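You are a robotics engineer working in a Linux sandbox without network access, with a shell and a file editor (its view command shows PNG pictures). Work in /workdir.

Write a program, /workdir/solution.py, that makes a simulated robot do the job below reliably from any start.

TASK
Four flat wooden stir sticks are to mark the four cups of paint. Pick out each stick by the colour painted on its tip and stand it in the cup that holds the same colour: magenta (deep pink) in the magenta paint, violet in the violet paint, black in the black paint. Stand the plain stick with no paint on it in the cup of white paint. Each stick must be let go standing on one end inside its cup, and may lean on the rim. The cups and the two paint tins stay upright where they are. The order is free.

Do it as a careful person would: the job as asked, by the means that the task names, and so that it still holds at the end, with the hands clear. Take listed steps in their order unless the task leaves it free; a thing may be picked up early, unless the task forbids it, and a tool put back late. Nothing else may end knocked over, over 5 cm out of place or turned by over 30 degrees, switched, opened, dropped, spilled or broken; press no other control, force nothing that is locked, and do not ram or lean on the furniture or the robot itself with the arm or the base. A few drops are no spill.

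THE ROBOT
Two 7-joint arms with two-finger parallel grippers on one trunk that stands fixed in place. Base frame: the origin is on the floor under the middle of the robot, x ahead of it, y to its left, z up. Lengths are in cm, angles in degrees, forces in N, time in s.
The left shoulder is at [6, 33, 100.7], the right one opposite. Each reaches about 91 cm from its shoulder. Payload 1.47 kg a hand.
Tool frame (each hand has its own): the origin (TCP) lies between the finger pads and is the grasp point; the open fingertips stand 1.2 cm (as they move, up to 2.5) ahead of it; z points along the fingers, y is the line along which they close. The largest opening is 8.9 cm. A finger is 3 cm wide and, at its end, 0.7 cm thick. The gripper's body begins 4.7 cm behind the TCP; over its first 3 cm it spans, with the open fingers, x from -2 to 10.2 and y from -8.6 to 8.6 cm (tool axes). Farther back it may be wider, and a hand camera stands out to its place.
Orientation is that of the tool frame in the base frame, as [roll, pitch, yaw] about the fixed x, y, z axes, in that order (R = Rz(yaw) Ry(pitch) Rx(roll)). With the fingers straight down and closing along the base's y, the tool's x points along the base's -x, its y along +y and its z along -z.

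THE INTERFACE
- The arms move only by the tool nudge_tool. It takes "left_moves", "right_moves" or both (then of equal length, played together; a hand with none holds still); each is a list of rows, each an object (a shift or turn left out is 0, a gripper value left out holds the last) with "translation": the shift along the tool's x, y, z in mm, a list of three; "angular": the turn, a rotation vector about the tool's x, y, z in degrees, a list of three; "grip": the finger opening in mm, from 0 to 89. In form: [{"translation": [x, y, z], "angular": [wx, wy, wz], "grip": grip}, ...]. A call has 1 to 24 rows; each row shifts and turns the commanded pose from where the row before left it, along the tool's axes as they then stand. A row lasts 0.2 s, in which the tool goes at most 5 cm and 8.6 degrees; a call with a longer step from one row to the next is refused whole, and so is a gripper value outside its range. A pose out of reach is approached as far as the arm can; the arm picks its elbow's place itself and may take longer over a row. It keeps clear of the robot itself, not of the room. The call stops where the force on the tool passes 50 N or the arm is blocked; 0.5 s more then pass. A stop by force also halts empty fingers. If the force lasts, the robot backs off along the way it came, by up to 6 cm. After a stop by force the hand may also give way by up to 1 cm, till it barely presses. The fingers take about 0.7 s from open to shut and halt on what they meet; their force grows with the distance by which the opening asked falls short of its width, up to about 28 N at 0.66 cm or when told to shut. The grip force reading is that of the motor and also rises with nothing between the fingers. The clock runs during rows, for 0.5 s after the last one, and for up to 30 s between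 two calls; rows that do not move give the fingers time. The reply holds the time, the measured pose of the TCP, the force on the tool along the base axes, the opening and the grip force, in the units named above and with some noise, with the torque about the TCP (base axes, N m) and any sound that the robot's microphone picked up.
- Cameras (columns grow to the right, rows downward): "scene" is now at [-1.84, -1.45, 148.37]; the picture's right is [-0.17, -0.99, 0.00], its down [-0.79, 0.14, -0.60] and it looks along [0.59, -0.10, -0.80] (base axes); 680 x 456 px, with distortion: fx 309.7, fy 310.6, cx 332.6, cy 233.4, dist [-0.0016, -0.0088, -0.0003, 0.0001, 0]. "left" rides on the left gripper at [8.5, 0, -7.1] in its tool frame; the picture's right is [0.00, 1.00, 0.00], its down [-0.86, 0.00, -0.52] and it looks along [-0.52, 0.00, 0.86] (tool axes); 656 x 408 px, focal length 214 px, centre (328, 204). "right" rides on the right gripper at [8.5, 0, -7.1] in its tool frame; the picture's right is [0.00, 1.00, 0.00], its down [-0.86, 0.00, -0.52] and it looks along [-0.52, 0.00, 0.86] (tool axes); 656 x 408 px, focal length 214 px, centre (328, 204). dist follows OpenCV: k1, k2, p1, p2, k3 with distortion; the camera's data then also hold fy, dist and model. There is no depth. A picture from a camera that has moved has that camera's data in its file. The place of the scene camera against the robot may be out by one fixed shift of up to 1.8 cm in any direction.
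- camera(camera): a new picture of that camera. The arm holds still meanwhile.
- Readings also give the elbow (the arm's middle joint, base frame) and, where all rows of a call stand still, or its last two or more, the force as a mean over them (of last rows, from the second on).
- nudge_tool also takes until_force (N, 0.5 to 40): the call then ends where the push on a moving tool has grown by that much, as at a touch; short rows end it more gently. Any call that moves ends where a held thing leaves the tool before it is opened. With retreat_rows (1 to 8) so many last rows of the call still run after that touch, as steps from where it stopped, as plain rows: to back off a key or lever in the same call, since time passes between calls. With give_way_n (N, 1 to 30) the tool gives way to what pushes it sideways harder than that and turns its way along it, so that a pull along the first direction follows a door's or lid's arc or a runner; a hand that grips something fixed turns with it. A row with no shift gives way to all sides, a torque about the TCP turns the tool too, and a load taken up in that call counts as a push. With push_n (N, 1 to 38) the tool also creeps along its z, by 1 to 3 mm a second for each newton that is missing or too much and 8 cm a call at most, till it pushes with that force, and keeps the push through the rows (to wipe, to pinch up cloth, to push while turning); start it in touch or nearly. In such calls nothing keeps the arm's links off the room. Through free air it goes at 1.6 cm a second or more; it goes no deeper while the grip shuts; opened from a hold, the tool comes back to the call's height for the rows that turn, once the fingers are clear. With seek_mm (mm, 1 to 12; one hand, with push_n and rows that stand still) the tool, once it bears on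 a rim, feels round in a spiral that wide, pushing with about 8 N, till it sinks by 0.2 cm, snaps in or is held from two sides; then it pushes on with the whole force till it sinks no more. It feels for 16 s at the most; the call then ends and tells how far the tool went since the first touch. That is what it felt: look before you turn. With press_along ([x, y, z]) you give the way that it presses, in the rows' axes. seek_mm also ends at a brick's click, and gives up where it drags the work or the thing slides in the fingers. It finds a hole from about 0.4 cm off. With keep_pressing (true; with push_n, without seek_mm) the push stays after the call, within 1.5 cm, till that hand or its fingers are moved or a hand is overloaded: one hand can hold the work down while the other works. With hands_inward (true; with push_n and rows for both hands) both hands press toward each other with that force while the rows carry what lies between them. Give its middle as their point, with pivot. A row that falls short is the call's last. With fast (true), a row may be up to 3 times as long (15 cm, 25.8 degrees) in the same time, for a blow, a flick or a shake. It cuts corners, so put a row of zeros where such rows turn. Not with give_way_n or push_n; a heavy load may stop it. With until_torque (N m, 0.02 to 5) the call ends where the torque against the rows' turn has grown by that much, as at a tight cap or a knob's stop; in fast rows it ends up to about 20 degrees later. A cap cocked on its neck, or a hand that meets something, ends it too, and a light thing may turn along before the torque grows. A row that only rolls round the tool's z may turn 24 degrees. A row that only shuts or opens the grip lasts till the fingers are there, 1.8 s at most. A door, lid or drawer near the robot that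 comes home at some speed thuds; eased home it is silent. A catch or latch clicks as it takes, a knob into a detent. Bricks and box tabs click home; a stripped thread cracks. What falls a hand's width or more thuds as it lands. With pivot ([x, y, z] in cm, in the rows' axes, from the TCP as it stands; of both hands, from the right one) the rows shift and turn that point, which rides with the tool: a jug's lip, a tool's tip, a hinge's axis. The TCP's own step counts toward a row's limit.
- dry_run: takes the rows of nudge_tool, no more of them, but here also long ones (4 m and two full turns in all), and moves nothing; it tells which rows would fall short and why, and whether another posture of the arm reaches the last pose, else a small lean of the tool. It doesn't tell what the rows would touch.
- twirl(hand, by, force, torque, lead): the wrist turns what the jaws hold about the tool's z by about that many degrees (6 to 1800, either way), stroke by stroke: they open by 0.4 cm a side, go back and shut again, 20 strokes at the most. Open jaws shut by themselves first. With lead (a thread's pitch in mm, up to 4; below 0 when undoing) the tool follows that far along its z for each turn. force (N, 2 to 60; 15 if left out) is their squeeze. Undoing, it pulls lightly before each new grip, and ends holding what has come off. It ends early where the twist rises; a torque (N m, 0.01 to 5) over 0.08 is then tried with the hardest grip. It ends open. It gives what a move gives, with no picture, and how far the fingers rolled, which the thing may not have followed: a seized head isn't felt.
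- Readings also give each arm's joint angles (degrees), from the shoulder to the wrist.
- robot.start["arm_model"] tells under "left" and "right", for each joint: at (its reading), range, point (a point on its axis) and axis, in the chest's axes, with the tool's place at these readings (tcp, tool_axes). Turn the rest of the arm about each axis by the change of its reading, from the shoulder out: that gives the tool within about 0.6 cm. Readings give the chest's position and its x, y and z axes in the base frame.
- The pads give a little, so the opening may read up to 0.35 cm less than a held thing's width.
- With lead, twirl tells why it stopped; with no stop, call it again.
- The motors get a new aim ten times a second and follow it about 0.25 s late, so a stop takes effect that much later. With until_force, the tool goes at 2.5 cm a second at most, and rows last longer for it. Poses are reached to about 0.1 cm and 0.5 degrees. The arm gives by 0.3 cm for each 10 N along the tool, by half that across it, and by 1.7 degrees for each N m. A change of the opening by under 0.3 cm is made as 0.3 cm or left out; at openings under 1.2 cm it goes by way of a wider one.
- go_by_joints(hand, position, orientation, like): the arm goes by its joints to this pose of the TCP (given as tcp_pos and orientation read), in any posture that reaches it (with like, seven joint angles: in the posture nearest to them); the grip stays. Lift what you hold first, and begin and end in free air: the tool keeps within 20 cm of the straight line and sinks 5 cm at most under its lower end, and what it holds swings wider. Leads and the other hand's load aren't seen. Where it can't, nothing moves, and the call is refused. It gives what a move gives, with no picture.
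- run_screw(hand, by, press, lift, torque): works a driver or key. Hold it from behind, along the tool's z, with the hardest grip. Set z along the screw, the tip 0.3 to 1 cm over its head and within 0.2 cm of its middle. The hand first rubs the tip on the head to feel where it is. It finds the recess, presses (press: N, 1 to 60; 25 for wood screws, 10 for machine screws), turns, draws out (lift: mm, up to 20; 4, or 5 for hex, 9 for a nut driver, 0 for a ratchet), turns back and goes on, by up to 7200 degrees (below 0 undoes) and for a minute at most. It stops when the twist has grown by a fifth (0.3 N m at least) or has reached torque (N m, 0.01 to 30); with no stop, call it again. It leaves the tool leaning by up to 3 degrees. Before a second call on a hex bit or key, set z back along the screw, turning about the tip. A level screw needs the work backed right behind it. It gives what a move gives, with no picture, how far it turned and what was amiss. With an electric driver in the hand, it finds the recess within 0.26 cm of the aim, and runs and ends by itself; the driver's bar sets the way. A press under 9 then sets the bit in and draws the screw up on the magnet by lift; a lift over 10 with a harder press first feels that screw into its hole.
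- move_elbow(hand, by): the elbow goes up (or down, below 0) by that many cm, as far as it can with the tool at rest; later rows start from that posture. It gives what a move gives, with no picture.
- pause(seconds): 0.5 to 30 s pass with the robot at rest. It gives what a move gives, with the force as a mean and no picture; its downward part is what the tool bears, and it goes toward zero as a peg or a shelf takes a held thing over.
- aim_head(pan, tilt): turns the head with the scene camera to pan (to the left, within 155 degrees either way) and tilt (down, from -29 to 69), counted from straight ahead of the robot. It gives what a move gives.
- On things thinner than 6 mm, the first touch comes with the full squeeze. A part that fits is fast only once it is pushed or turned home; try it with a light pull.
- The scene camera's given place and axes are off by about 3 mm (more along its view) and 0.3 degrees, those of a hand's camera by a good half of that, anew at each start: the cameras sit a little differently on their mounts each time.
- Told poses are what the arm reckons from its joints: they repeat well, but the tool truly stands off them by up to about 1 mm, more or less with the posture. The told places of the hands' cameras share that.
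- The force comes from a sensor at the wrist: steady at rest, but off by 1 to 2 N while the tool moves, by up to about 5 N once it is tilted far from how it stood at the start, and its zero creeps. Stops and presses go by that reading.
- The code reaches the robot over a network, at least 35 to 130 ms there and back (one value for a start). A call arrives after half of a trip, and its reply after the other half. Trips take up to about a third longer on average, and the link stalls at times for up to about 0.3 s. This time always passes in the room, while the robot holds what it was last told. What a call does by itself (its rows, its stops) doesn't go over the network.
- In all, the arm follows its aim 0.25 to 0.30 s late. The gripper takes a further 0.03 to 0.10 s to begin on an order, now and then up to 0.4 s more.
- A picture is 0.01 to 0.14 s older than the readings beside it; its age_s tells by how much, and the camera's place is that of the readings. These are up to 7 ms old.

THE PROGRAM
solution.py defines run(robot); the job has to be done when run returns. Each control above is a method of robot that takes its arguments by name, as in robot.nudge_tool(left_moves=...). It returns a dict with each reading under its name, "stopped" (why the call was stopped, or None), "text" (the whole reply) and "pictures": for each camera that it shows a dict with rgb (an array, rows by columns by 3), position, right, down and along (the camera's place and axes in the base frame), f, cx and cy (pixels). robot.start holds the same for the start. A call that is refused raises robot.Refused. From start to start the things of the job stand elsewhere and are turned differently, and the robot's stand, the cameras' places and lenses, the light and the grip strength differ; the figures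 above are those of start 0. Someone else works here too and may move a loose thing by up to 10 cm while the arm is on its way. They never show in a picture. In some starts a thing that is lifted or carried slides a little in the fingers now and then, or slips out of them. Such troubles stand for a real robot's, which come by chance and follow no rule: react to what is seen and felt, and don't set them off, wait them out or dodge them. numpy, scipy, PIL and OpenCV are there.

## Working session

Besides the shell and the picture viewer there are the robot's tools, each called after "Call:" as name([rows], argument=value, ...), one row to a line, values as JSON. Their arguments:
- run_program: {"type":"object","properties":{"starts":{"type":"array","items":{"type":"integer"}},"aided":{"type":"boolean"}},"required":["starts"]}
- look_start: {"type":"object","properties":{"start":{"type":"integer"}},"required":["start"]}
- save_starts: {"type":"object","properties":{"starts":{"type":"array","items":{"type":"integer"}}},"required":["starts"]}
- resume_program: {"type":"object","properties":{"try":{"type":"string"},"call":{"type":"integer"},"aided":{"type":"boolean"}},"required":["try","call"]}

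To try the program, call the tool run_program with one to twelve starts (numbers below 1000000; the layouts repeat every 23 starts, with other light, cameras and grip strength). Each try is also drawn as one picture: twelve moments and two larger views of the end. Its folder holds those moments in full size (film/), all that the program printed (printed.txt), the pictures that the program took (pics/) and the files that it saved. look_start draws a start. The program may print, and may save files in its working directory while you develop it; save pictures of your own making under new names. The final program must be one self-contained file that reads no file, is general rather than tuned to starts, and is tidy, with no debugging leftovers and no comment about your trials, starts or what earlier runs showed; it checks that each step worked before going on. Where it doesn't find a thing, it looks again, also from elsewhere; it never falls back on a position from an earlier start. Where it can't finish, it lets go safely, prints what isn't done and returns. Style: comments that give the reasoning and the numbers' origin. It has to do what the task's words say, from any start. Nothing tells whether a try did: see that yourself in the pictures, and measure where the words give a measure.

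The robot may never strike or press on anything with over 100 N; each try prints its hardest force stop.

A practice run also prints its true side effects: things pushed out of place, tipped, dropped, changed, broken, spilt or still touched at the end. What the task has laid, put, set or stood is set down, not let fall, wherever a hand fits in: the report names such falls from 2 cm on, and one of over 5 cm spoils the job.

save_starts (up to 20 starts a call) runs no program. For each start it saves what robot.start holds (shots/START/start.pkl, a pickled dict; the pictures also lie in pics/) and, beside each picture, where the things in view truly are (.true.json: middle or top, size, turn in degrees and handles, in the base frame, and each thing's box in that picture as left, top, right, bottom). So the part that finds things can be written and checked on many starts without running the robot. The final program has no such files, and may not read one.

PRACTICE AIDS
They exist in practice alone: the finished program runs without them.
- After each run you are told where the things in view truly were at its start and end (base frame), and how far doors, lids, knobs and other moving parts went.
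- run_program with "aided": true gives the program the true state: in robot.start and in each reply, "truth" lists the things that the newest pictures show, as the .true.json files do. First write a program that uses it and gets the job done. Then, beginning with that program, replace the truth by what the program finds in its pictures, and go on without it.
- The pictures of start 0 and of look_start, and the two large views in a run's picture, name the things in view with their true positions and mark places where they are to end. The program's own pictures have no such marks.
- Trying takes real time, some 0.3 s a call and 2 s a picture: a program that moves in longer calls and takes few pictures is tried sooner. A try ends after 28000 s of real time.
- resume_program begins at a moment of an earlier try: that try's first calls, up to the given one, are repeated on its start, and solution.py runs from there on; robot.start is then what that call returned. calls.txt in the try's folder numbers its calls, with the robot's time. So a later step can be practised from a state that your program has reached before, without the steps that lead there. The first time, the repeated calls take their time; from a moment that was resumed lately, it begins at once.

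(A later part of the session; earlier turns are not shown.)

Call:
run_program(starts=[1,2,3,4,5,6,7,8,9,10,11,25], aided=true)

```text
start 1: the program ran to its end; ended at 356 s after 216 calls; force stops 0; side effects: none; picture: runs/010_start1/film.png
truly, at the start (base frame, cm): magenta-tipped stir stick middle [56.7, 35.0, 87.9], turned 0.0 degrees; cup of magenta paint middle [46.5, 16.9, 79.6], turned -41.0 degrees; violet-tipped stir stick middle [54.7, -37.0, 87.9], turned 0.0 degrees; cup of violet paint middle [45.8, -13.2, 79.6], turned 55.0 degrees; black-tipped stir stick middle [57.0, 31.0, 87.9], turned 0.0 degrees; cup of black paint middle [48.8, 2.0, 79.6], turned 167.0 degrees; spare stir stick middle [55.0, -41.0, 87.9], turned 0.0 degrees; cup of white paint middle [53.9, -25.6, 79.6], turned -148.0 degrees; wood stain tin middle [55.0, -38.5, 81.9], turned -90.0 degrees; primer tin middle [57.0, 33.5, 81.9], turned -90.0 degrees; new canvas middle [76.5, -22.0, 78.0], turned -87.0 degrees
truly, at the end (base frame, cm): magenta-tipped stir stick middle [44.0, 16.8, 82.4], turned -2.0 degrees; cup of magenta paint middle [46.5, 16.9, 79.6], turned -41.0 degrees; violet-tipped stir stick middle [43.4, -13.3, 82.4], turned 3.0 degrees; cup of violet paint middle [45.8, -13.2, 79.6], turned 55.0 degrees; black-tipped stir stick middle [46.2, 2.1, 82.4], turned 0.0 degrees; cup of black paint middle [48.7, 2.0, 79.6], turned 167.0 degrees; spare stir stick middle [51.3, -25.7, 82.5], turned 1.0 degrees; cup of white paint middle [53.9, -25.6, 79.6], turned -148.0 degrees; wood stain tin middle [55.0, -38.5, 81.9], turned -90.0 degrees; primer tin middle [57.0, 33.5, 81.9], turned -90.0 degrees; spirit level middle [68.5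, -51.0, 78.6], turned -90.0 degrees
truly, parts that move: paint tray turns from 0 (shut) to 360 (open) degrees: 0 at the start, 0 to 0 on the way, 0 at the end

start 2: the program ran to its end; ended at 601 s after 357 calls; force stops 0; side effects: none; picture: runs/010_start2/film.png
truly, at the start (base frame, cm): magenta-tipped stir stick middle [51.6, 41.5, 87.9], turned 0.0 degrees; cup of magenta paint middle [49.4, 27.6, 79.6], turned 109.0 degrees; violet-tipped stir stick middle [49.6, -30.5, 87.9], turned 0.0 degrees; cup of violet paint middle [49.6, -7.3, 79.6], turned 29.0 degrees; black-tipped stir stick middle [51.9, 37.5, 87.9], turned 0.0 degrees; cup of black paint middle [46.4, 6.4, 79.6], turned -12.0 degrees; spare stir stick middle [49.9, -34.5, 87.9], turned 0.0 degrees; cup of white paint middle [44.5, -18.6, 79.6], turned -36.0 degrees; wood stain tin middle [49.9, -32.0, 81.9], turned -90.0 degrees; primer tin middle [51.9, 40.0, 81.9], turned -90.0 degrees
truly, at the end (base frame, cm): magenta-tipped stir stick middle [46.6, 27.7, 82.4], turned -1.0 degrees; cup of magenta paint middle [49.0, 27.6, 79.6], turned 110.0 degrees; violet-tipped stir stick middle [47.0, -7.4, 82.4], turned 0.0 degrees; cup of violet paint middle [49.4, -7.3, 79.6], turned 28.0 degrees; black-tipped stir stick middle [44.0, 6.4, 82.4], turned -2.0 degrees; cup of black paint middle [46.4, 6.4, 79.6], turned -12.0 degrees; spare stir stick middle [42.6, -18.6, 82.4], turned 1.0 degrees; cup of white paint middle [45.1, -18.7, 79.6], turned -37.0 degrees; wood stain tin middle [49.9, -32.0, 81.9], turned -90.0 degrees; primer tin middle [51.9, 40.0, 81.9], turned -90.0 degrees; spirit level middle [68.5, -51.0, 78.6], turned -90.0 degrees

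start 3: the program ran to its end; ended at 408 s after 254 calls; force stops 0; side effects: none; picture: runs/010_start3/film.png
truly, at the start (base frame, cm): magenta-tipped stir stick middle [66.3, 36.5, 87.9], turned 0.0 degrees; cup of magenta paint middle [57.4, 12.0, 79.6], turned 173.0 degrees; violet-tipped stir stick middle [64.3, -35.5, 87.9], turned 0.0 degrees; cup of violet paint middle [53.2, -8.6, 79.6], turned -52.0 degrees; black-tipped stir stick middle [66.6, 32.5, 87.9], turned 0.0 degrees; cup of black paint middle [55.4, 2.9, 79.6], turned -90.0 degrees; spare stir stick middle [64.6, -39.5, 87.9], turned 0.0 degrees; cup of white paint middle [59.7, -25.9, 79.6], turned 78.0 degrees
truly, at the end (base frame, cm): magenta-tipped stir stick middle [54.4, 11.9, 82.4], turned 1.0 degrees; cup of magenta paint middle [56.9, 12.1, 79.6], turned 172.0 degrees; violet-tipped stir stick middle [50.8, -8.7, 82.4], turned 1.0 degrees; cup of violet paint middle [53.2, -8.6, 79.6], turned -52.0 degrees; black-tipped stir stick middle [52.9, 2.9, 82.4], turned 1.0 degrees; cup of black paint middle [55.4, 2.9, 79.6], turned -90.0 degrees; spare stir stick middle [57.2, -26.1, 82.5], turned 1.0 degrees; cup of white paint middle [59.7, -25.9, 79.6], turned 78.0 degrees; wood stain tin middle [64.6, -37.0, 81.9], turned -90.0 degrees; primer tin middle [66.6, 35.0, 81.9], turned -90.0 degrees
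truly, parts that move: paint tray turns from 0 (shut) to 360 (open) degrees: 0 at the start, 0 to 0 on the way, 0 at the end; dial turns from 0 (shut) to 355 (open) degrees: 0 at the start, 0 to 0 on the way, 0 at the end

start 4: the program ran to its end; ended at 940 s after 504 calls; force stops 1, the hardest at 50 N; side effects: none; picture: runs/010_start4/film.png
truly, at the start (base frame, cm): magenta-tipped stir stick middle [56.7, 24.7, 87.9], turned 0.0 degrees; cup of magenta paint middle [46.0, 7.0, 79.6], turned 112.0 degrees; violet-tipped stir stick middle [54.7, -47.3, 87.9], turned 0.0 degrees; cup of violet paint middle [45.2, -17.3, 79.6], turned -15.0 degrees; black-tipped stir stick middle [57.0, 20.7, 87.9], turned 0.0 degrees; cup of black paint middle [50.0, -6.1, 79.6], turned -171.0 degrees; spare stir stick middle [55.0, -51.3, 87.9], turned 0.0 degrees; cup of white paint middle [48.2, -30.4, 79.6], turned 23.0 degrees; primer tin middle [57.0, 23.2, 81.9], turned -90.0 degrees
truly, at the end (base frame, cm): magenta-tipped stir stick middle [43.6, 7.1, 82.4], turned -2.0 degrees; cup of magenta paint middle [46.0, 7.0, 79.6], turned 112.0 degrees; violet-tipped stir stick middle [42.9, -17.0, 83.2], turned -1.0 degrees; cup of violet paint middle [44.1, -17.1, 79.6], turned -14.0 degrees; black-tipped stir stick middle [47.9, -6.0, 83.2], turned -1.0 degrees; cup of black paint middle [49.3, -6.2, 79.6], turned -170.0 degrees; spare stir stick middle [45.5, -30.3, 82.4], turned -1.0 degrees; cup of white paint middle [48.0, -30.4, 79.6], turned 23.0 degrees; wood stain tin middle [55.0, -48.8, 81.9], turned -90.0 degrees; primer tin middle [57.0, 23.2, 81.9], turned -90.0 degrees; spirit level middle [68.5, -56.0, 78.6],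 turned -90.0 degrees
truly, parts that move: dial turns from 0 (shut) to 355 (open) degrees: 0 at the start, 0 to 0 on the way, 0 at the end

start 5: the program ran to its end; ended at 348 s after 212 calls; force stops 0; side effects: none; picture: runs/010_start5/film.png
truly, at the start (base frame, cm): magenta-tipped stir stick middle [51.7, 17.7, 87.9], turned 0.0 degrees; cup of magenta paint middle [47.0, 1.2, 79.6], turned -90.0 degrees; violet-tipped stir stick middle [49.7, -54.3, 87.9], turned 0.0 degrees; cup of violet paint middle [43.4, -23.9, 79.6], turned -95.0 degrees; black-tipped stir stick middle [52.0, 13.7, 87.9], turned 0.0 degrees; cup of black paint middle [41.4, -8.3, 79.6], turned 6.0 degrees; spare stir stick middle [50.0, -58.3, 87.9], turned 0.0 degrees; cup of white paint middle [44.2, -39.6, 79.6], turned -25.0 degrees; primer tin middle [52.0, 16.2, 81.9], turned -90.0 degrees; wood stain tin middle [50.0, -55.8, 81.9], turned -90.0 degrees
truly, at the end (base frame, cm): magenta-tipped stir stick middle [44.6, 1.6, 82.4], turned -3.0 degrees; cup of magenta paint middle [47.0, 1.2, 79.6], turned -90.0 degrees; violet-tipped stir stick middle [40.8, -23.8, 82.4], turned -3.0 degrees; cup of violet paint middle [43.3, -23.9, 79.6], turned -94.0 degrees; black-tipped stir stick middle [39.0, -8.7, 82.4], turned 2.0 degrees; cup of black paint middle [41.4, -8.3, 79.6], turned 6.0 degrees; spare stir stick middle [41.6, -39.7, 82.5], turned 0.0 degrees; cup of white paint middle [44.2, -39.6, 79.6], turned -25.0 degrees; wood stain tin middle [50.0, -55.8, 81.9], turned -90.0 degrees; primer tin middle [52.0, 16.2, 81.9], turned -90.0 degrees; new canvas middle [71.5, -32.0, 78.0], turned -87.0 degrees; spirit level middle [63.5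, -61.0, 78.6], turned -90.0 degrees
truly, parts that move: medium pump slides from 0 (shut) to 13 (open) mm: -0 at the start, -0 to -0 on the way, -0 at the end; dial turns from 0 (shut) to 355 (open) degrees: 0 at the start, 0 to 0 on the way, 0 at the end

start 6: the program ran to its end; ended at 393 s after 247 calls; force stops 0; side effects: none; picture: runs/010_start6/film.png
truly, at the start (base frame, cm): magenta-tipped stir stick middle [56.7, 25.1, 87.9], turned 0.0 degrees; cup of magenta paint middle [52.4, 6.0, 79.6], turned 11.0 degrees; violet-tipped stir stick middle [54.7, -46.9, 87.9], turned 0.0 degrees; cup of violet paint middle [50.4, -18.1, 79.6], turned -158.0 degrees; black-tipped stir stick middle [57.0, 21.1, 87.9], turned 0.0 degrees; cup of black paint middle [48.2, -8.0, 79.6], turned 3.0 degrees; spare stir stick middle [55.0, -50.9, 87.9], turned 0.0 degrees; cup of white paint middle [51.1, -28.9, 79.6], turned -97.0 degrees; primer tin middle [57.0, 23.6, 81.9], turned -90.0 degrees; wood stain tin middle [55.0, -48.4, 81.9], turned -90.0 degrees
truly, at the end (base frame, cm): magenta-tipped stir stick middle [49.9, 6.0, 82.4], turned -1.0 degrees; cup of magenta paint middle [52.4, 6.0, 79.6], turned 11.0 degrees; violet-tipped stir stick middle [47.9, -18.1, 82.4], turned 2.0 degrees; cup of violet paint middle [50.3, -18.1, 79.6], turned -159.0 degrees; black-tipped stir stick middle [45.7, -8.2, 82.4], turned 0.0 degrees; cup of black paint middle [48.2, -8.0, 79.6], turned 3.0 degrees; spare stir stick middle [48.6, -29.0, 82.5], turned 0.0 degrees; cup of white paint middle [51.1, -28.9, 79.6], turned -97.0 degrees; wood stain tin middle [55.0, -48.4, 81.9], turned -90.0 degrees; primer tin middle [57.0, 23.6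, 81.9], turned -90.0 degrees; spirit level middle [68.5, -56.0, 78.6], turned -90.0 degrees

start 7: the program ran to its end; ended at 304 s after 188 calls; force stops 0; side effects: none; picture: runs/010_start7/film.png
truly, at the start (base frame, cm): magenta-tipped stir stick middle [51.7, 23.4, 87.9], turned 0.0 degrees; cup of magenta paint middle [41.0, 8.5, 79.6], turned -64.0 degrees; violet-tipped stir stick middle [49.7, -48.6, 87.9], turned 0.0 degrees; cup of violet paint middle [46.3, -25.3, 79.6], turned -177.0 degrees; black-tipped stir stick middle [52.0, 19.4, 87.9], turned 0.0 degrees; cup of black paint middle [44.5, -5.2, 79.6], turned 66.0 degrees; spare stir stick middle [50.0, -52.6, 87.9], turned 0.0 degrees; cup of white paint middle [49.9, -35.7, 79.6], turned -98.0 degrees; primer tin middle [52.0, 21.9, 81.9], turned -90.0 degrees; wood stain tin middle [50.0, -50.1, 81.9], turned -90.0 degrees
truly, at the end (base frame, cm): magenta-tipped stir stick middle [40.4, 10.9, 82.4], turned -79.0 degrees; cup of magenta paint middle [41.0, 8.5, 79.6], turned -64.0 degrees; violet-tipped stir stick middle [43.9, -25.6, 82.4], turned 1.0 degrees; cup of violet paint middle [46.3, -25.3, 79.6], turned -177.0 degrees; black-tipped stir stick middle [41.9, -5.4, 82.4], turned -1.0 degrees; cup of black paint middle [44.4, -5.2, 79.6], turned 66.0 degrees; spare stir stick middle [47.4, -35.6, 82.5], turned -3.0 degrees; cup of white paint middle [49.9, -35.7, 79.6], turned -98.0 degrees; wood stain tin middle [50.0, -50.1, 81.9], turned -90.0 degrees; primer tin middle [52.0, 21.9, 81.9], turned -90.0 degrees; new canvas middle [71.5, -32.0, 78.0], turned -87.0 degrees; spirit level middle [63.5, -61.0, 78.6], turned -90.0 degrees

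start 8: the program ran to its end; ended at 223 s after 141 calls; force stops 0; side effects: none; picture: runs/010_start8/film.png
truly, at the start (base frame, cm): magenta-tipped stir stick middle [56.7, 26.9, 87.9], turned 0.0 degrees; cup of magenta paint middle [44.2, 13.8, 79.6], turned -136.0 degrees; violet-tipped stir stick middle [54.7, -45.1, 87.9], turned 0.0 degrees; cup of violet paint middle [45.9, -17.1, 79.6], turned 109.0 degrees; black-tipped stir stick middle [57.0, 22.9, 87.9], turned 0.0 degrees; cup of black paint middle [46.6, 0.4, 79.6], turned 143.0 degrees; spare stir stick middle [55.0, -49.1, 87.9], turned 0.0 degrees; cup of white paint middle [46.3, -34.8, 79.6], turned 101.0 degrees; wood stain tin middle [55.0, -46.6, 81.9], turned -90.0 degrees
truly, at the end (base frame, cm): magenta-tipped stir stick middle [41.8, 13.9, 82.4], turned 0.0 degrees; cup of magenta paint middle [44.2, 13.8, 79.6], turned -136.0 degrees; violet-tipped stir stick middle [43.4, -17.0, 82.4], turned -3.0 degrees; cup of violet paint middle [45.9, -17.1, 79.6], turned 109.0 degrees; black-tipped stir stick middle [44.1, 0.3, 82.4], turned 3.0 degrees; cup of black paint middle [46.6, 0.4, 79.6], turned 143.0 degrees; spare stir stick middle [43.8, -34.8, 82.5], turned 1.0 degrees; cup of white paint middle [46.3, -34.8, 79.6], turned 101.0 degrees; wood stain tin middle [55.0, -46.6, 81.9], turned -90.0 degrees; primer tin middle [57.0, 25.4, 81.9], turned -90.0 degrees; spirit level middle [68.5, -51.0, 78.6], turned -90.0 degrees

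start 9: the program ran to its end; ended at 285 s after 179 calls; force stops 0; side effects: none; picture: runs/010_start9/film.png
truly, at the start (base frame, cm): magenta-tipped stir stick middle [61.7, 22.6, 87.9], turned 0.0 degrees; cup of magenta paint middle [54.6, 6.0, 79.6], turned 4.0 degrees; violet-tipped stir stick middle [59.7, -49.4, 87.9], turned 0.0 degrees; cup of violet paint middle [49.2, -21.0, 79.6], turned -34.0 degrees; black-tipped stir stick middle [62.0, 18.6, 87.9], turned 0.0 degrees; cup of black paint middle [56.7, -5.2, 79.6], turned -162.0 degrees; spare stir stick middle [60.0, -53.4, 87.9], turned 0.0 degrees; cup of white paint middle [49.8, -39.5, 79.6], turned 77.0 degrees; wood stain tin middle [60.0, -50.9, 81.9], turned -90.0 degrees; primer tin middle [62.0, 21.1, 81.9], turned -90.0 degrees; spirit level middle [73.5, -61.0, 78.6], turned -90.0 degrees
truly, at the end (base frame, cm): magenta-tipped stir stick middle [52.1, 5.9, 82.4], turned -2.0 degrees; cup of magenta paint middle [54.5, 6.0, 79.6], turned 5.0 degrees; violet-tipped stir stick middle [46.8, -21.1, 82.4], turned 1.0 degrees; cup of violet paint middle [49.2, -21.0, 79.6], turned -33.0 degrees; black-tipped stir stick middle [54.8, -6.8, 82.4], turned 38.0 degrees; cup of black paint middle [56.7, -5.2, 79.6], turned -162.0 degrees; spare stir stick middle [47.2, -39.6, 82.6], turned 2.0 degrees; cup of white paint middle [49.8, -39.5, 79.6], turned 77.0 degrees; wood stain tin middle [60.0, -50.9, 81.9], turned -90.0 degrees; primer tin middle [62.0, 21.1, 81.9], turned -90.0 degrees
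truly, parts that move: paint tray turns from 0 (shut) to 360 (open) degrees: 0 at the start, 0 to 0 on the way, 0 at the end

start 10: the program ran to its end; ended at 477 s after 287 calls; force stops 0; side effects: none; picture: runs/010_start10/film.png
truly, at the start (base frame, cm): magenta-tipped stir stick middle [61.7, 26.4, 87.9], turned 0.0 degrees; cup of magenta paint middle [58.9, 7.2, 79.6], turned 16.0 degrees; violet-tipped stir stick middle [59.7, -45.6, 87.9], turned 0.0 degrees; cup of violet paint middle [57.4, -15.3, 79.6], turned -97.0 degrees; black-tipped stir stick middle [62.0, 22.4, 87.9], turned 0.0 degrees; cup of black paint middle [51.7, -6.3, 79.6], turned -179.0 degrees; spare stir stick middle [60.0, -49.6, 87.9], turned 0.0 degrees; cup of white paint middle [48.4, -28.3, 79.6], turned -80.0 degrees; wood stain tin middle [60.0, -47.1, 81.9], turned -90.0 degrees
truly, at the end (base frame, cm): magenta-tipped stir stick middle [56.3, 7.1, 82.4], turned 0.0 degrees; cup of magenta paint middle [58.8, 7.2, 79.6], turned 16.0 degrees; violet-tipped stir stick middle [54.8, -15.4, 82.4], turned -1.0 degrees; cup of violet paint middle [57.3, -15.3, 79.6], turned -97.0 degrees; black-tipped stir stick middle [49.3, -6.1, 82.4], turned -1.0 degrees; cup of black paint middle [51.7, -6.3, 79.6], turned -179.0 degrees; spare stir stick middle [46.0, -28.4, 82.4], turned 3.0 degrees; cup of white paint middle [48.4, -28.3, 79.6], turned -80.0 degrees; wood stain tin middle [60.0, -47.1, 81.9], turned -90.0 degrees; primer tin middle [62.0, 24.9, 81.9], turned -90.0 degrees

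start 11: the program ran to its end; ended at 825 s after 491 calls; force stops 0; side effects: none; picture: runs/010_start11/film.png
truly, at the start (base frame, cm): magenta-tipped stir stick middle [56.7, 26.1, 87.9], turned 0.0 degrees; cup of magenta paint middle [46.2, 8.8, 79.6], turned 41.0 degrees; violet-tipped stir stick middle [54.7, -45.9, 87.9], turned 0.0 degrees; cup of violet paint middle [55.2, -13.8, 79.6], turned 177.0 degrees; black-tipped stir stick middle [57.0, 22.1, 87.9], turned 0.0 degrees; cup of black paint middle [50.1, -3.3, 79.6], turned 43.0 degrees; spare stir stick middle [55.0, -49.9, 87.9], turned 0.0 degrees; cup of white paint middle [46.9, -28.4, 79.6], turned 100.0 degrees; primer tin middle [57.0, 24.6, 81.9], turned -90.0 degrees; wood stain tin middle [55.0, -47.4, 81.9], turned -90.0 degrees
truly, at the end (base frame, cm): magenta-tipped stir stick middle [43.7, 8.5, 82.4], turned 2.0 degrees; cup of magenta paint middle [46.2, 8.8, 79.6], turned 41.0 degrees; violet-tipped stir stick middle [54.6, -13.7, 83.2], turned 0.0 degrees; cup of violet paint middle [54.8, -13.8, 79.6], turned 176.0 degrees; black-tipped stir stick middle [48.3, -3.2, 83.2], turned -1.0 degrees; cup of black paint middle [49.9, -3.3, 79.6], turned 43.0 degrees; spare stir stick middle [44.4, -28.3, 82.4], turned 0.0 degrees; cup of white paint middle [46.9, -28.4, 79.6], turned 100.0 degrees; wood stain tin middle [55.0, -47.4, 81.9], turned -90.0 degrees; primer tin middle [57.0, 24.6, 81.9], turned -90.0 degrees; spirit level middle [68.5, -56.0, 78.6], turned -90.0 degrees

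start 25: the program ran to its end; ended at 222 s after 141 calls; force stops 0; side effects: none; picture: runs/010_start25/film.png
truly, at the start (base frame, cm): magenta-tipped stir stick middle [51.6, 41.5, 87.9], turned 0.0 degrees; cup of magenta paint middle [49.4, 27.6, 79.6], turned 109.0 degrees; violet-tipped stir stick middle [49.6, -30.5, 87.9], turned 0.0 degrees; cup of violet paint middle [49.6, -7.3, 79.6], turned 29.0 degrees; black-tipped stir stick middle [51.9, 37.5, 87.9], turned 0.0 degrees; cup of black paint middle [46.4, 6.4, 79.6], turned -12.0 degrees; spare stir stick middle [49.9, -34.5, 87.9], turned 0.0 degrees; cup of white paint middle [44.5, -18.6, 79.6], turned -36.0 degrees; wood stain tin middle [49.9, -32.0, 81.9], turned -90.0 degrees; primer tin middle [51.9, 40.0, 81.9], turned -90.0 degrees; new canvas middle [76.5, -22.0, 78.0], turned -87.0 degrees
truly, at the end (base frame, cm): magenta-tipped stir stick middle [47.0, 27.8, 82.4], turned -3.0 degrees; cup of magenta paint middle [49.4, 27.6, 79.6], turned 109.0 degrees; violet-tipped stir stick middle [47.2, -7.0, 82.4], turned -5.0 degrees; cup of violet paint middle [49.6, -7.3, 79.6], turned 29.0 degrees; black-tipped stir stick middle [44.0, 6.2, 82.4], turned 0.0 degrees; cup of black paint middle [46.5, 6.4, 79.6], turned -12.0 degrees; spare stir stick middle [42.0, -18.5, 82.4], turned -2.0 degrees; cup of white paint middle [44.5, -18.6, 79.6], turned -36.0 degrees; wood stain tin middle [49.9, -32.0, 81.9], turned -90.0 degrees; primer tin middle [51.9, 40.0, 81.9], turned -90.0 degrees; spirit level middle [68.5, -51.0, 78.6], turned -90.0 degrees
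```

```bash
cd /workdir; for s in 1 2 3 4 5 6 7 8 9 10 11 25; do echo "== $s"; grep -E "Looking again|While|Not done|All four|REAL|Traceback" runs/010_start$s/printed.txt | cut -c1-170 | uniq -c; done
```

```text
== 1
      1 All four sticks stand in their cups.
      1 REAL 585 s
== 2
      1 Looking again: stopped in row 6 (left hand): the held thing left the tool; the commanded pose is now the measured one.
      1 Looking again: the violet stick is not where it was.
      1 All four sticks stand in their cups.
      1 REAL 870 s
== 3
      1 All four sticks stand in their cups.
      1 REAL 631 s
== 4
      1 Looking again: the cup of white paint is not where it was.
      1 Not done: no stick was seen to stand in the violet or the black paint.
      1 REAL 1295 s
== 5
      1 All four sticks stand in their cups.
      1 REAL 580 s
== 6
      1 All four sticks stand in their cups.
      1 REAL 598 s
== 7
      1 All four sticks stand in their cups.
      1 REAL 501 s
== 8
      1 All four sticks stand in their cups.
      1 REAL 427 s
== 9
      1 All four sticks stand in their cups.
      1 REAL 502 s
== 10
      1 All four sticks stand in their cups.
      1 REAL 701 s
== 11
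      1 Looking again: stopped in row 3 (left hand): the held thing left the tool; the commanded pose is now the measured one.
      1 Looking again: no grasp on the white stick has room and reach.
      1 Looking again: stopped in row 5 (left hand): the held thing left the tool; the commanded pose is now the measured one.
      1 Looking again: no grasp on the white stick has room and reach.
      1 Looking again: stopped in row 3 (left hand): the held thing left the tool; the commanded pose is now the measured one.
      1 While withdrawing: stopped in row 1 (left hand): the held thing left the tool; the commanded pose is now the measured one.
      1 Not done: no stick was seen to stand in the violet or the black paint.
      1 REAL 1051 s
== 25
      1 All four sticks stand in their cups.
      1 REAL 472 s
```

```bash
cd /workdir; for s in 1 2 3 4 5 6 7 8 9 10 11 25; do echo "== $s"; grep -E "^SURVEY" runs/010_start$s/printed.txt | sed 's/array//g' | cut -c1-230; done
```

```text
== 1
SURVEY 3 table 75.8 tins [ 55.2 -39.2] [57.4 33.2] cups ('black', ([49.,  2.]), 3.0) ('violet', ([ 46. , -13.4]), 2.5) ('white', ([ 54.2, -25.6]), 5.0) ('magenta', ([46.6, 17. ]), 2.5) placed set() decoys 0
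SURVEY 35 table 75.8 tins [ 55.  -38.8] [57.2 33.4] cups ('black', ([49. ,  2.2]), 3.0) ('violet', ([ 46. , -13.4]), 2.5) ('white', ([ 54.2, -25.6]), 5.0) ('magenta', ([46.6, 17. ]), 2.5) placed {'white', 'magenta', 'violet'} deco
SURVEY 46 table 75.8 tins [ 55.2 -39.2] [57.2 33.4] cups ('black', ([48.8,  2.2]), 3.0) ('violet', ([ 46. , -13.4]), 2.5) ('white', ([ 54.2, -25.6]), 5.0) ('magenta', ([46.8, 16.8]), 2.5) placed {'white', 'magenta', 'violet'} deco
SURVEY 57 table 75.8 tins [ 55.  -38.8] [57.2 33.4] cups ('black', ([49. ,  2.2]), 3.0) ('violet', ([ 46. , -13.4]), 2.5) ('white', ([ 54.2, -25.8]), 5.0) ('magenta', ([46.6, 17. ]), 2.5) placed {'white', 'black', 'magenta', 'viol
== 2
SURVEY 3 table 76.4 tins [ 49.8 -32.2] [51.8 40. ] cups ('violet', ([49.6, -7.4]), 2.5) ('magenta', ([49.4, 27.6]), 2.5) ('white', ([ 44.6, -18.6]), 5.0) ('black', ([46.4,  6.2]), 3.0) placed set() decoys 0
SURVEY 9 table 76.4 tins [ 50. -32.] [51.8 40. ] cups ('violet', ([49.6, -7.4]), 2.5) ('magenta', ([49.4, 27.6]), 2.5) ('white', ([ 44.6, -18.6]), 5.0) ('black', ([46.4,  6.2]), 3.0) placed set() decoys 0
SURVEY 14 table 76.4 tins [ 50. -32.] [51.8 40. ] cups ('violet', ([49.6, -7.4]), 2.5) ('magenta', ([49.4, 27.6]), 2.5) ('white', ([ 44.6, -18.6]), 5.0) ('black', ([46.4,  6.2]), 3.0) placed set() decoys 0
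SURVEY 46 table 76.4 tins [ 49.8 -32. ] [51.8 39.8] cups ('violet', ([49.4, -7.6]), 2.5) ('magenta', ([49.4, 27.4]), 2.5) ('white', ([ 45. , -18.6]), 5.0) ('black', ([46.4,  6.2]), 3.0) placed {'black', 'white'} decoys 0
SURVEY 64 table 76.4 tins [ 50. -32.] [51.8 40. ] cups ('violet', ([49.4, -7.6]), 2.5) ('magenta', ([49.2, 27.4]), 2.5) ('white', ([ 45.2, -18.8]), 5.0) ('black', ([46.4,  6.2]), 3.0) placed {'black', 'white'} decoys 0
SURVEY 82 table 76.4 tins [ 50. -32.] [51.8 40. ] cups ('violet', ([49.4, -7.6]), 2.5) ('magenta', ([49. , 27.4]), 2.5) ('white', ([ 45. , -18.6]), 5.0) ('black', ([46.4,  6.2]), 3.0) placed {'black', 'violet', 'white'} decoys 0
SURVEY 93 table 76.4 tins [ 49.8 -32. ] [51.8 40. ] cups ('violet', ([49.4, -7.6]), 2.5) ('magenta', ([49.2, 27.4]), 2.5) ('white', ([ 45. , -18.6]), 5.0) ('black', ([46.4,  6.2]), 3.0) placed {'black', 'magenta', 'violet', 'white
== 3
SURVEY 3 table 76.2 tins [66.6 35. ] [ 65.  -37.4] cups ('magenta', ([57.2, 11.8]), 2.5) ('black', ([55.4,  2.8]), 2.5) ('violet', ([53., -9.]), 2.5) ('white', ([ 59.6, -26.2]), 5.0) placed set() decoys 0
SURVEY 35 table 76.2 tins [ 64.6 -37. ] [66.8 35.2] cups ('magenta', ([57. , 11.8]), 2.5) ('black', ([55.4,  2.8]), 2.5) ('violet', ([53.2, -8.8]), 2.5) ('white', ([ 59.8, -26.2]), 5.0) placed {'violet', 'white', 'black'} decoys 0
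SURVEY 46 table 76.2 tins [ 64.8 -37.4] [66.6 35. ] cups ('magenta', ([57.1, 12.3]), 2.5) ('black', ([55.4,  2.8]), 2.5) ('violet', ([53.2, -8.8]), 2.5) ('white', ([ 59.8, -26.2]), 5.0) placed {'violet', 'white', 'black'} decoys 0
SURVEY 57 table 76.2 tins [ 64.8 -37.4] [66.8 35.2] cups ('magenta', ([57. , 12.3]), 2.5) ('black', ([55.4,  2.8]), 2.5) ('violet', ([53.2, -8.8]), 2.5) ('white', ([ 59.8, -26.2]), 5.0) placed {'violet', 'white', 'black'} decoys 0
SURVEY 68 table 76.2 tins [ 64.8 -37.4] [66.8 35.2] cups ('magenta', ([57. , 12.2]), 2.5) ('black', ([55.4,  2.8]), 2.5) ('violet', ([53.2, -8.8]), 2.5) ('white', ([ 59.8, -26.2]), 5.0) placed {'magenta', 'violet', 'white', 'black
== 4
SURVEY 3 table 76.4 tins [ 55. -48.] [57.  23.4] cups ('black', ([50. , -6.2]), 3.0) ('violet', ([ 45.4, -17.2]), 2.5) ('magenta', ([46.2,  7.2]), 2.5) ('white', ([ 48.4, -30. ]), 5.0) placed set() decoys 2
SURVEY 27 table 76.4 tins [ 55.  -48.4] [57.  23.2] cups ('black', ([49.8, -6. ]), 3.0) ('violet', ([ 45. , -17.1]), 2.5) ('magenta', ([46.2,  7. ]), 2.5) ('white', ([ 48.4, -30. ]), 5.0) placed set() decoys 2
SURVEY 57 table 76.4 tins [ 55.2 -48.6] [57.  23.2] cups ('black', ([49.8, -6.2]), 3.0) ('violet', ([ 44.9, -17.1]), 2.5) ('magenta', ([46.2,  7. ]), 2.5) ('white', ([ 48.2, -30. ]), 5.0) placed {'white', 'magenta'} decoys 2
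SURVEY 75 table 76.4 tins [ 55.  -48.2] [57.  23.2] cups ('black', ([49.8, -6.2]), 3.0) ('violet', ([ 44.8, -17.1]), 2.5) ('magenta', ([46.2,  7. ]), 2.5) ('white', ([ 48.2, -30. ]), 5.0) placed {'magenta', 'white'} decoys 2
SURVEY 93 table 76.4 tins [ 55.  -48.2] [57.  23.2] cups ('black', ([49.6, -6.2]), 3.0) ('violet', ([ 44.8, -17. ]), 2.5) ('magenta', ([46.2,  7. ]), 2.5) ('white', ([ 48.2, -30. ]), 5.0) placed {'white', 'magenta'} decoys 2
SURVEY 111 table 76.4 tins [ 55.  -48.4] [57.  23.2] cups ('black', ([49.4, -6.2]), 3.0) ('violet', ([ 44.4, -16.9]), 2.5) ('magenta', ([46.2,  7.2]), 2.5) ('white', ([ 48.2, -30. ]), 5.0) placed {'magenta', 'white'} decoys 2
SURVEY 129 table 76.4 tins [ 55.2 -48.6] [57.  23.2] cups ('black', ([49.4, -6.2]), 3.0) ('violet', ([ 44.1, -16.9]), 2.5) ('magenta', ([46.2,  7. ]), 2.5) ('white', ([ 48.2, -30. ]), 5.0) placed {'white', 'magenta'} decoys 2
== 5
SURVEY 3 table 76.4 tins [ 49.6 -55.6] [52. 16.] cups ('violet', ([ 43.4, -24. ]), 3.0) ('white', ([ 44. , -39.4]), 4.5) ('black', ([41.4, -8.4]), 3.0) ('magenta', ([47.,  1.]), 3.0) placed set() decoys 0
SURVEY 35 table 76.4 tins [ 49.6 -55.6] [52. 16.] cups ('violet', ([ 43.2, -24. ]), 3.0) ('white', ([ 44. , -39.4]), 4.5) ('black', ([41.4, -8.4]), 3.0) ('magenta', ([47. ,  1.2]), 3.0) placed {'black', 'white'} decoys 0
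SURVEY 53 table 76.4 tins [ 49.6 -55.8] [52. 16.] cups ('violet', ([ 43.2, -24. ]), 3.0) ('white', ([ 44. , -39.4]), 4.5) ('black', ([41.4, -8.6]), 3.0) ('magenta', ([47.,  1.]), 3.0) placed {'magenta', 'violet', 'white', 'black'}
== 6
SURVEY 3 table 76.2 tins [ 54.6 -48.2] [56.8 23.4] cups ('violet', ([ 50.4, -17.8]), 2.5) ('black', ([48., -8.]), 3.0) ('magenta', ([52.2,  6. ]), 2.5) ('white', ([ 51. , -28.8]), 5.0) placed set() decoys 0
SURVEY 35 table 76.2 tins [ 54.6 -48.2] [56.8 23.6] cups ('violet', ([ 50.2, -18.1]), 2.5) ('black', ([48., -8.]), 3.0) ('magenta', ([52.2,  6. ]), 2.5) ('white', ([ 51. , -28.8]), 5.0) placed {'white', 'black'} decoys 0
SURVEY 53 table 76.2 tins [ 54.8 -48.8] [56.8 23.6] cups ('violet', ([ 50.2, -18. ]), 2.5) ('black', ([48., -8.]), 3.0) ('magenta', ([52.,  6.]), 2.5) ('white', ([ 51. , -28.8]), 5.0) placed {'white', 'magenta', 'black'} decoys 0
SURVEY 64 table 76.2 tins [ 54.6 -48.8] [56.8 23.6] cups ('violet', ([ 50.2, -18. ]), 2.5) ('black', ([48., -8.]), 3.0) ('magenta', ([52.,  6.]), 2.5) ('white', ([ 51. , -28.8]), 5.0) placed {'white', 'magenta', 'black', 'violet'}
== 7
SURVEY 3 table 76.2 tins [ 49.8 -50. ] [52.  21.8] cups ('violet', ([ 46.4, -25.4]), 2.5) ('magenta', ([40.8,  8.2]), 2.5) ('black', ([44.6, -5.4]), 3.0) ('white', ([ 50. , -35.8]), 5.0) placed set() decoys 0
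SURVEY 35 table 76.2 tins [ 50.  -50.4] [52.  21.8] cups ('violet', ([ 46.4, -25.4]), 2.5) ('magenta', ([40.8,  8.2]), 2.5) ('black', ([44.4, -5.4]), 3.0) ('white', ([ 49.8, -35.8]), 5.0) placed {'violet', 'magenta', 'white'} deco
SURVEY 46 table 76.2 tins [ 50.  -50.4] [52.  21.8] cups ('violet', ([ 46.4, -25.4]), 2.5) ('magenta', ([40.8,  8.2]), 2.5) ('black', ([44.4, -5.4]), 3.0) ('white', ([ 49.8, -35.8]), 5.0) placed {'violet', 'magenta', 'white', 'bla
== 8
SURVEY 3 table 76.2 tins [ 54.8 -46.4] [57.  25.4] cups ('magenta', ([44. , 13.6]), 2.5) ('violet', ([ 46. , -17.2]), 3.0) ('black', ([46.6,  0.2]), 3.0) ('white', ([ 46.2, -34.8]), 5.0) placed set() decoys 0
SURVEY 35 table 76.2 tins [ 54.8 -46.8] [57.  25.4] cups ('magenta', ([44.2, 13.8]), 2.5) ('violet', ([ 46. , -17.2]), 3.0) ('black', ([46.6,  0.2]), 3.0) ('white', ([ 46.2, -34.8]), 5.0) placed {'magenta', 'black', 'violet', 'whi
== 9
SURVEY 3 table 75.8 tins [ 60.  -51.2] [62.4 21. ] cups ('violet', ([ 49.2, -21.4]), 2.5) ('black', ([56.8, -5.4]), 3.0) ('white', ([ 49.8, -39.6]), 5.0) ('magenta', ([54.8,  5.8]), 2.5) placed set() decoys 0
SURVEY 35 table 75.8 tins [ 60.  -51.2] [62.2 21. ] cups ('violet', ([ 49.4, -21.4]), 2.5) ('black', ([56.8, -5.2]), 3.0) ('white', ([ 49.8, -39.8]), 5.0) ('magenta', ([54.6,  5.8]), 2.5) placed {'violet', 'black', 'white'} decoys
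SURVEY 46 table 75.8 tins [ 60.  -51.2] [62.2 21. ] cups ('violet', ([ 49.4, -21.4]), 2.5) ('black', ([56.8, -5.4]), 3.0) ('white', ([ 49.8, -39.8]), 5.0) ('magenta', ([54.6,  6. ]), 2.5) placed {'violet', 'black', 'magenta', 'whi
== 10
SURVEY 3 table 76.0 tins [ 59.8 -47.2] [62. 25.] cups ('black', ([51.6, -6.2]), 3.0) ('violet', ([ 57.2, -15.4]), 2.5) ('magenta', ([59. ,  7.2]), 2.5) ('white', ([ 48.2, -28.4]), 5.0) placed set() decoys 0
SURVEY 35 table 76.0 tins [ 59.8 -47.6] [62.2 25.2] cups ('black', ([51.6, -6.2]), 3.0) ('violet', ([ 57. , -15.6]), 2.5) ('magenta', ([59. ,  7.2]), 2.5) ('white', ([ 48.2, -28.4]), 5.0) placed {'white', 'black'} decoys 0
SURVEY 53 table 76.0 tins [ 59.8 -47.6] [62.2 25.2] cups ('black', ([51.6, -6.2]), 3.0) ('violet', ([ 57.2, -15.4]), 2.5) ('magenta', ([58.8,  7.2]), 2.5) ('white', ([ 48.2, -28.4]), 5.0) placed {'violet', 'white', 'black'} decoys
SURVEY 64 table 76.0 tins [ 59.8 -47.4] [62.2 25.2] cups ('black', ([51.8, -6.4]), 3.0) ('violet', ([ 57.2, -15.4]), 2.5) ('magenta', ([58.8,  7.2]), 2.5) ('white', ([ 48.4, -28.4]), 5.0) placed {'violet', 'white', 'black'} decoys
SURVEY 75 table 76.0 tins [ 59.8 -47.6] [62.2 25. ] cups ('black', ([51.6, -6.2]), 3.0) ('violet', ([ 57.2, -15.4]), 2.5) ('magenta', ([58.8,  7.2]), 2.5) ('white', ([ 48.2, -28.4]), 5.0) placed {'violet', 'magenta', 'white', 'bla
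== 11
SURVEY 3 table 76.6 tins [ 55. -47.] [57.  24.6] cups ('violet', ([ 55.2, -13.8]), 2.5) ('black', ([50.2, -3.6]), 3.0) ('white', ([ 47. , -28.2]), 5.0) ('magenta', ([46.4,  8.6]), 2.5) placed set() decoys 0
SURVEY 16 table 76.6 tins [ 55.  -47.2] [57.  24.6] cups ('violet', ([ 55.2, -13.8]), 2.5) ('black', ([50.2, -3.6]), 3.0) ('white', ([ 47. , -28.2]), 5.0) ('magenta', ([46.2,  8.6]), 2.5) placed set() decoys 0
SURVEY 20 table 76.6 tins [ 55.  -47.2] [57.  24.6] cups ('violet', ([ 55. , -13.8]), 2.5) ('black', ([50.2, -3.6]), 3.0) ('white', ([ 47. , -28.4]), 5.0) ('magenta', ([46.2,  8.6]), 2.5) placed set() decoys 0
SURVEY 33 table 76.6 tins [ 55.  -47.2] [57.  24.6] cups ('violet', ([ 55.2, -13.8]), 2.5) ('black', ([50.2, -3.6]), 3.0) ('white', ([ 47. , -28.2]), 5.0) ('magenta', ([46.2,  8.6]), 2.5) placed set() decoys 0
SURVEY 37 table 76.6 tins [ 55. -47.] [57.  24.4] cups ('violet', ([ 55.2, -13.8]), 2.5) ('black', ([50.2, -3.6]), 3.0) ('white', ([ 47. , -28.2]), 5.0) ('magenta', ([46.2,  8.6]), 2.5) placed set() decoys 0
SURVEY 57 table 76.6 tins [ 55.  -47.4] [57.  24.4] cups ('violet', ([ 55. , -13.8]), 2.5) ('black', ([50.2, -3.6]), 3.0) ('white', ([ 47. , -28.2]), 5.0) ('magenta', ([46.4,  8.6]), 2.5) placed {'magenta'} decoys 0
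SURVEY 82 table 76.6 tins [ 55.  -47.2] [57.  24.4] cups ('violet', ([ 55. , -13.8]), 2.5) ('black', ([50. , -3.6]), 3.0) ('white', ([ 47.2, -28.4]), 5.0) ('magenta', ([46.4,  8.6]), 2.5) placed {'white', 'magenta'} decoys 0
SURVEY 100 table 76.6 tins [ 55.  -47.2] [57.  24.4] cups ('violet', ([ 55. , -13.8]), 2.5) ('black', ([50. , -3.4]), 3.0) ('white', ([ 47. , -28.2]), 5.0) ('magenta', ([46.4,  8.6]), 2.5) placed {'white', 'magenta'} decoys 0
SURVEY 118 table 76.6 tins [ 55.  -47.2] [57.  24.4] cups ('violet', ([ 55. , -13.8]), 2.5) ('black', ([50. , -3.4]), 3.0) ('white', ([ 47. , -28.4]), 5.0) ('magenta', ([46.4,  8.6]), 2.5) placed {'white', 'magenta'} decoys 0
SURVEY 129 table 76.6 tins [ 55.  -47.2] [57.  24.4] cups ('violet', ([ 54.8, -13.8]), 2.5) ('black', ([50. , -3.4]), 3.0) ('white', ([ 47. , -28.2]), 5.0) ('magenta', ([46.4,  8.6]), 2.5) placed {'white', 'magenta'} decoys 0
== 25
SURVEY 3 table 76.2 tins [ 49.8 -32.2] [51.8 40.4] cups ('white', ([ 44.4, -18.4]), 5.0) ('violet', ([49.4, -7.2]), 2.5) ('black', ([46.4,  6.6]), 3.0) ('magenta', ([49.4, 27.6]), 3.0) placed set() decoys 0
SURVEY 35 table 76.2 tins [ 49.8 -32.2] [51.8 40.2] cups ('white', ([ 44.4, -18.6]), 5.0) ('violet', ([49.4, -7.2]), 2.5) ('black', ([46.4,  6.6]), 3.0) ('magenta', ([49.4, 27.6]), 3.0) placed {'magenta', 'white', 'black', 'violet
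```

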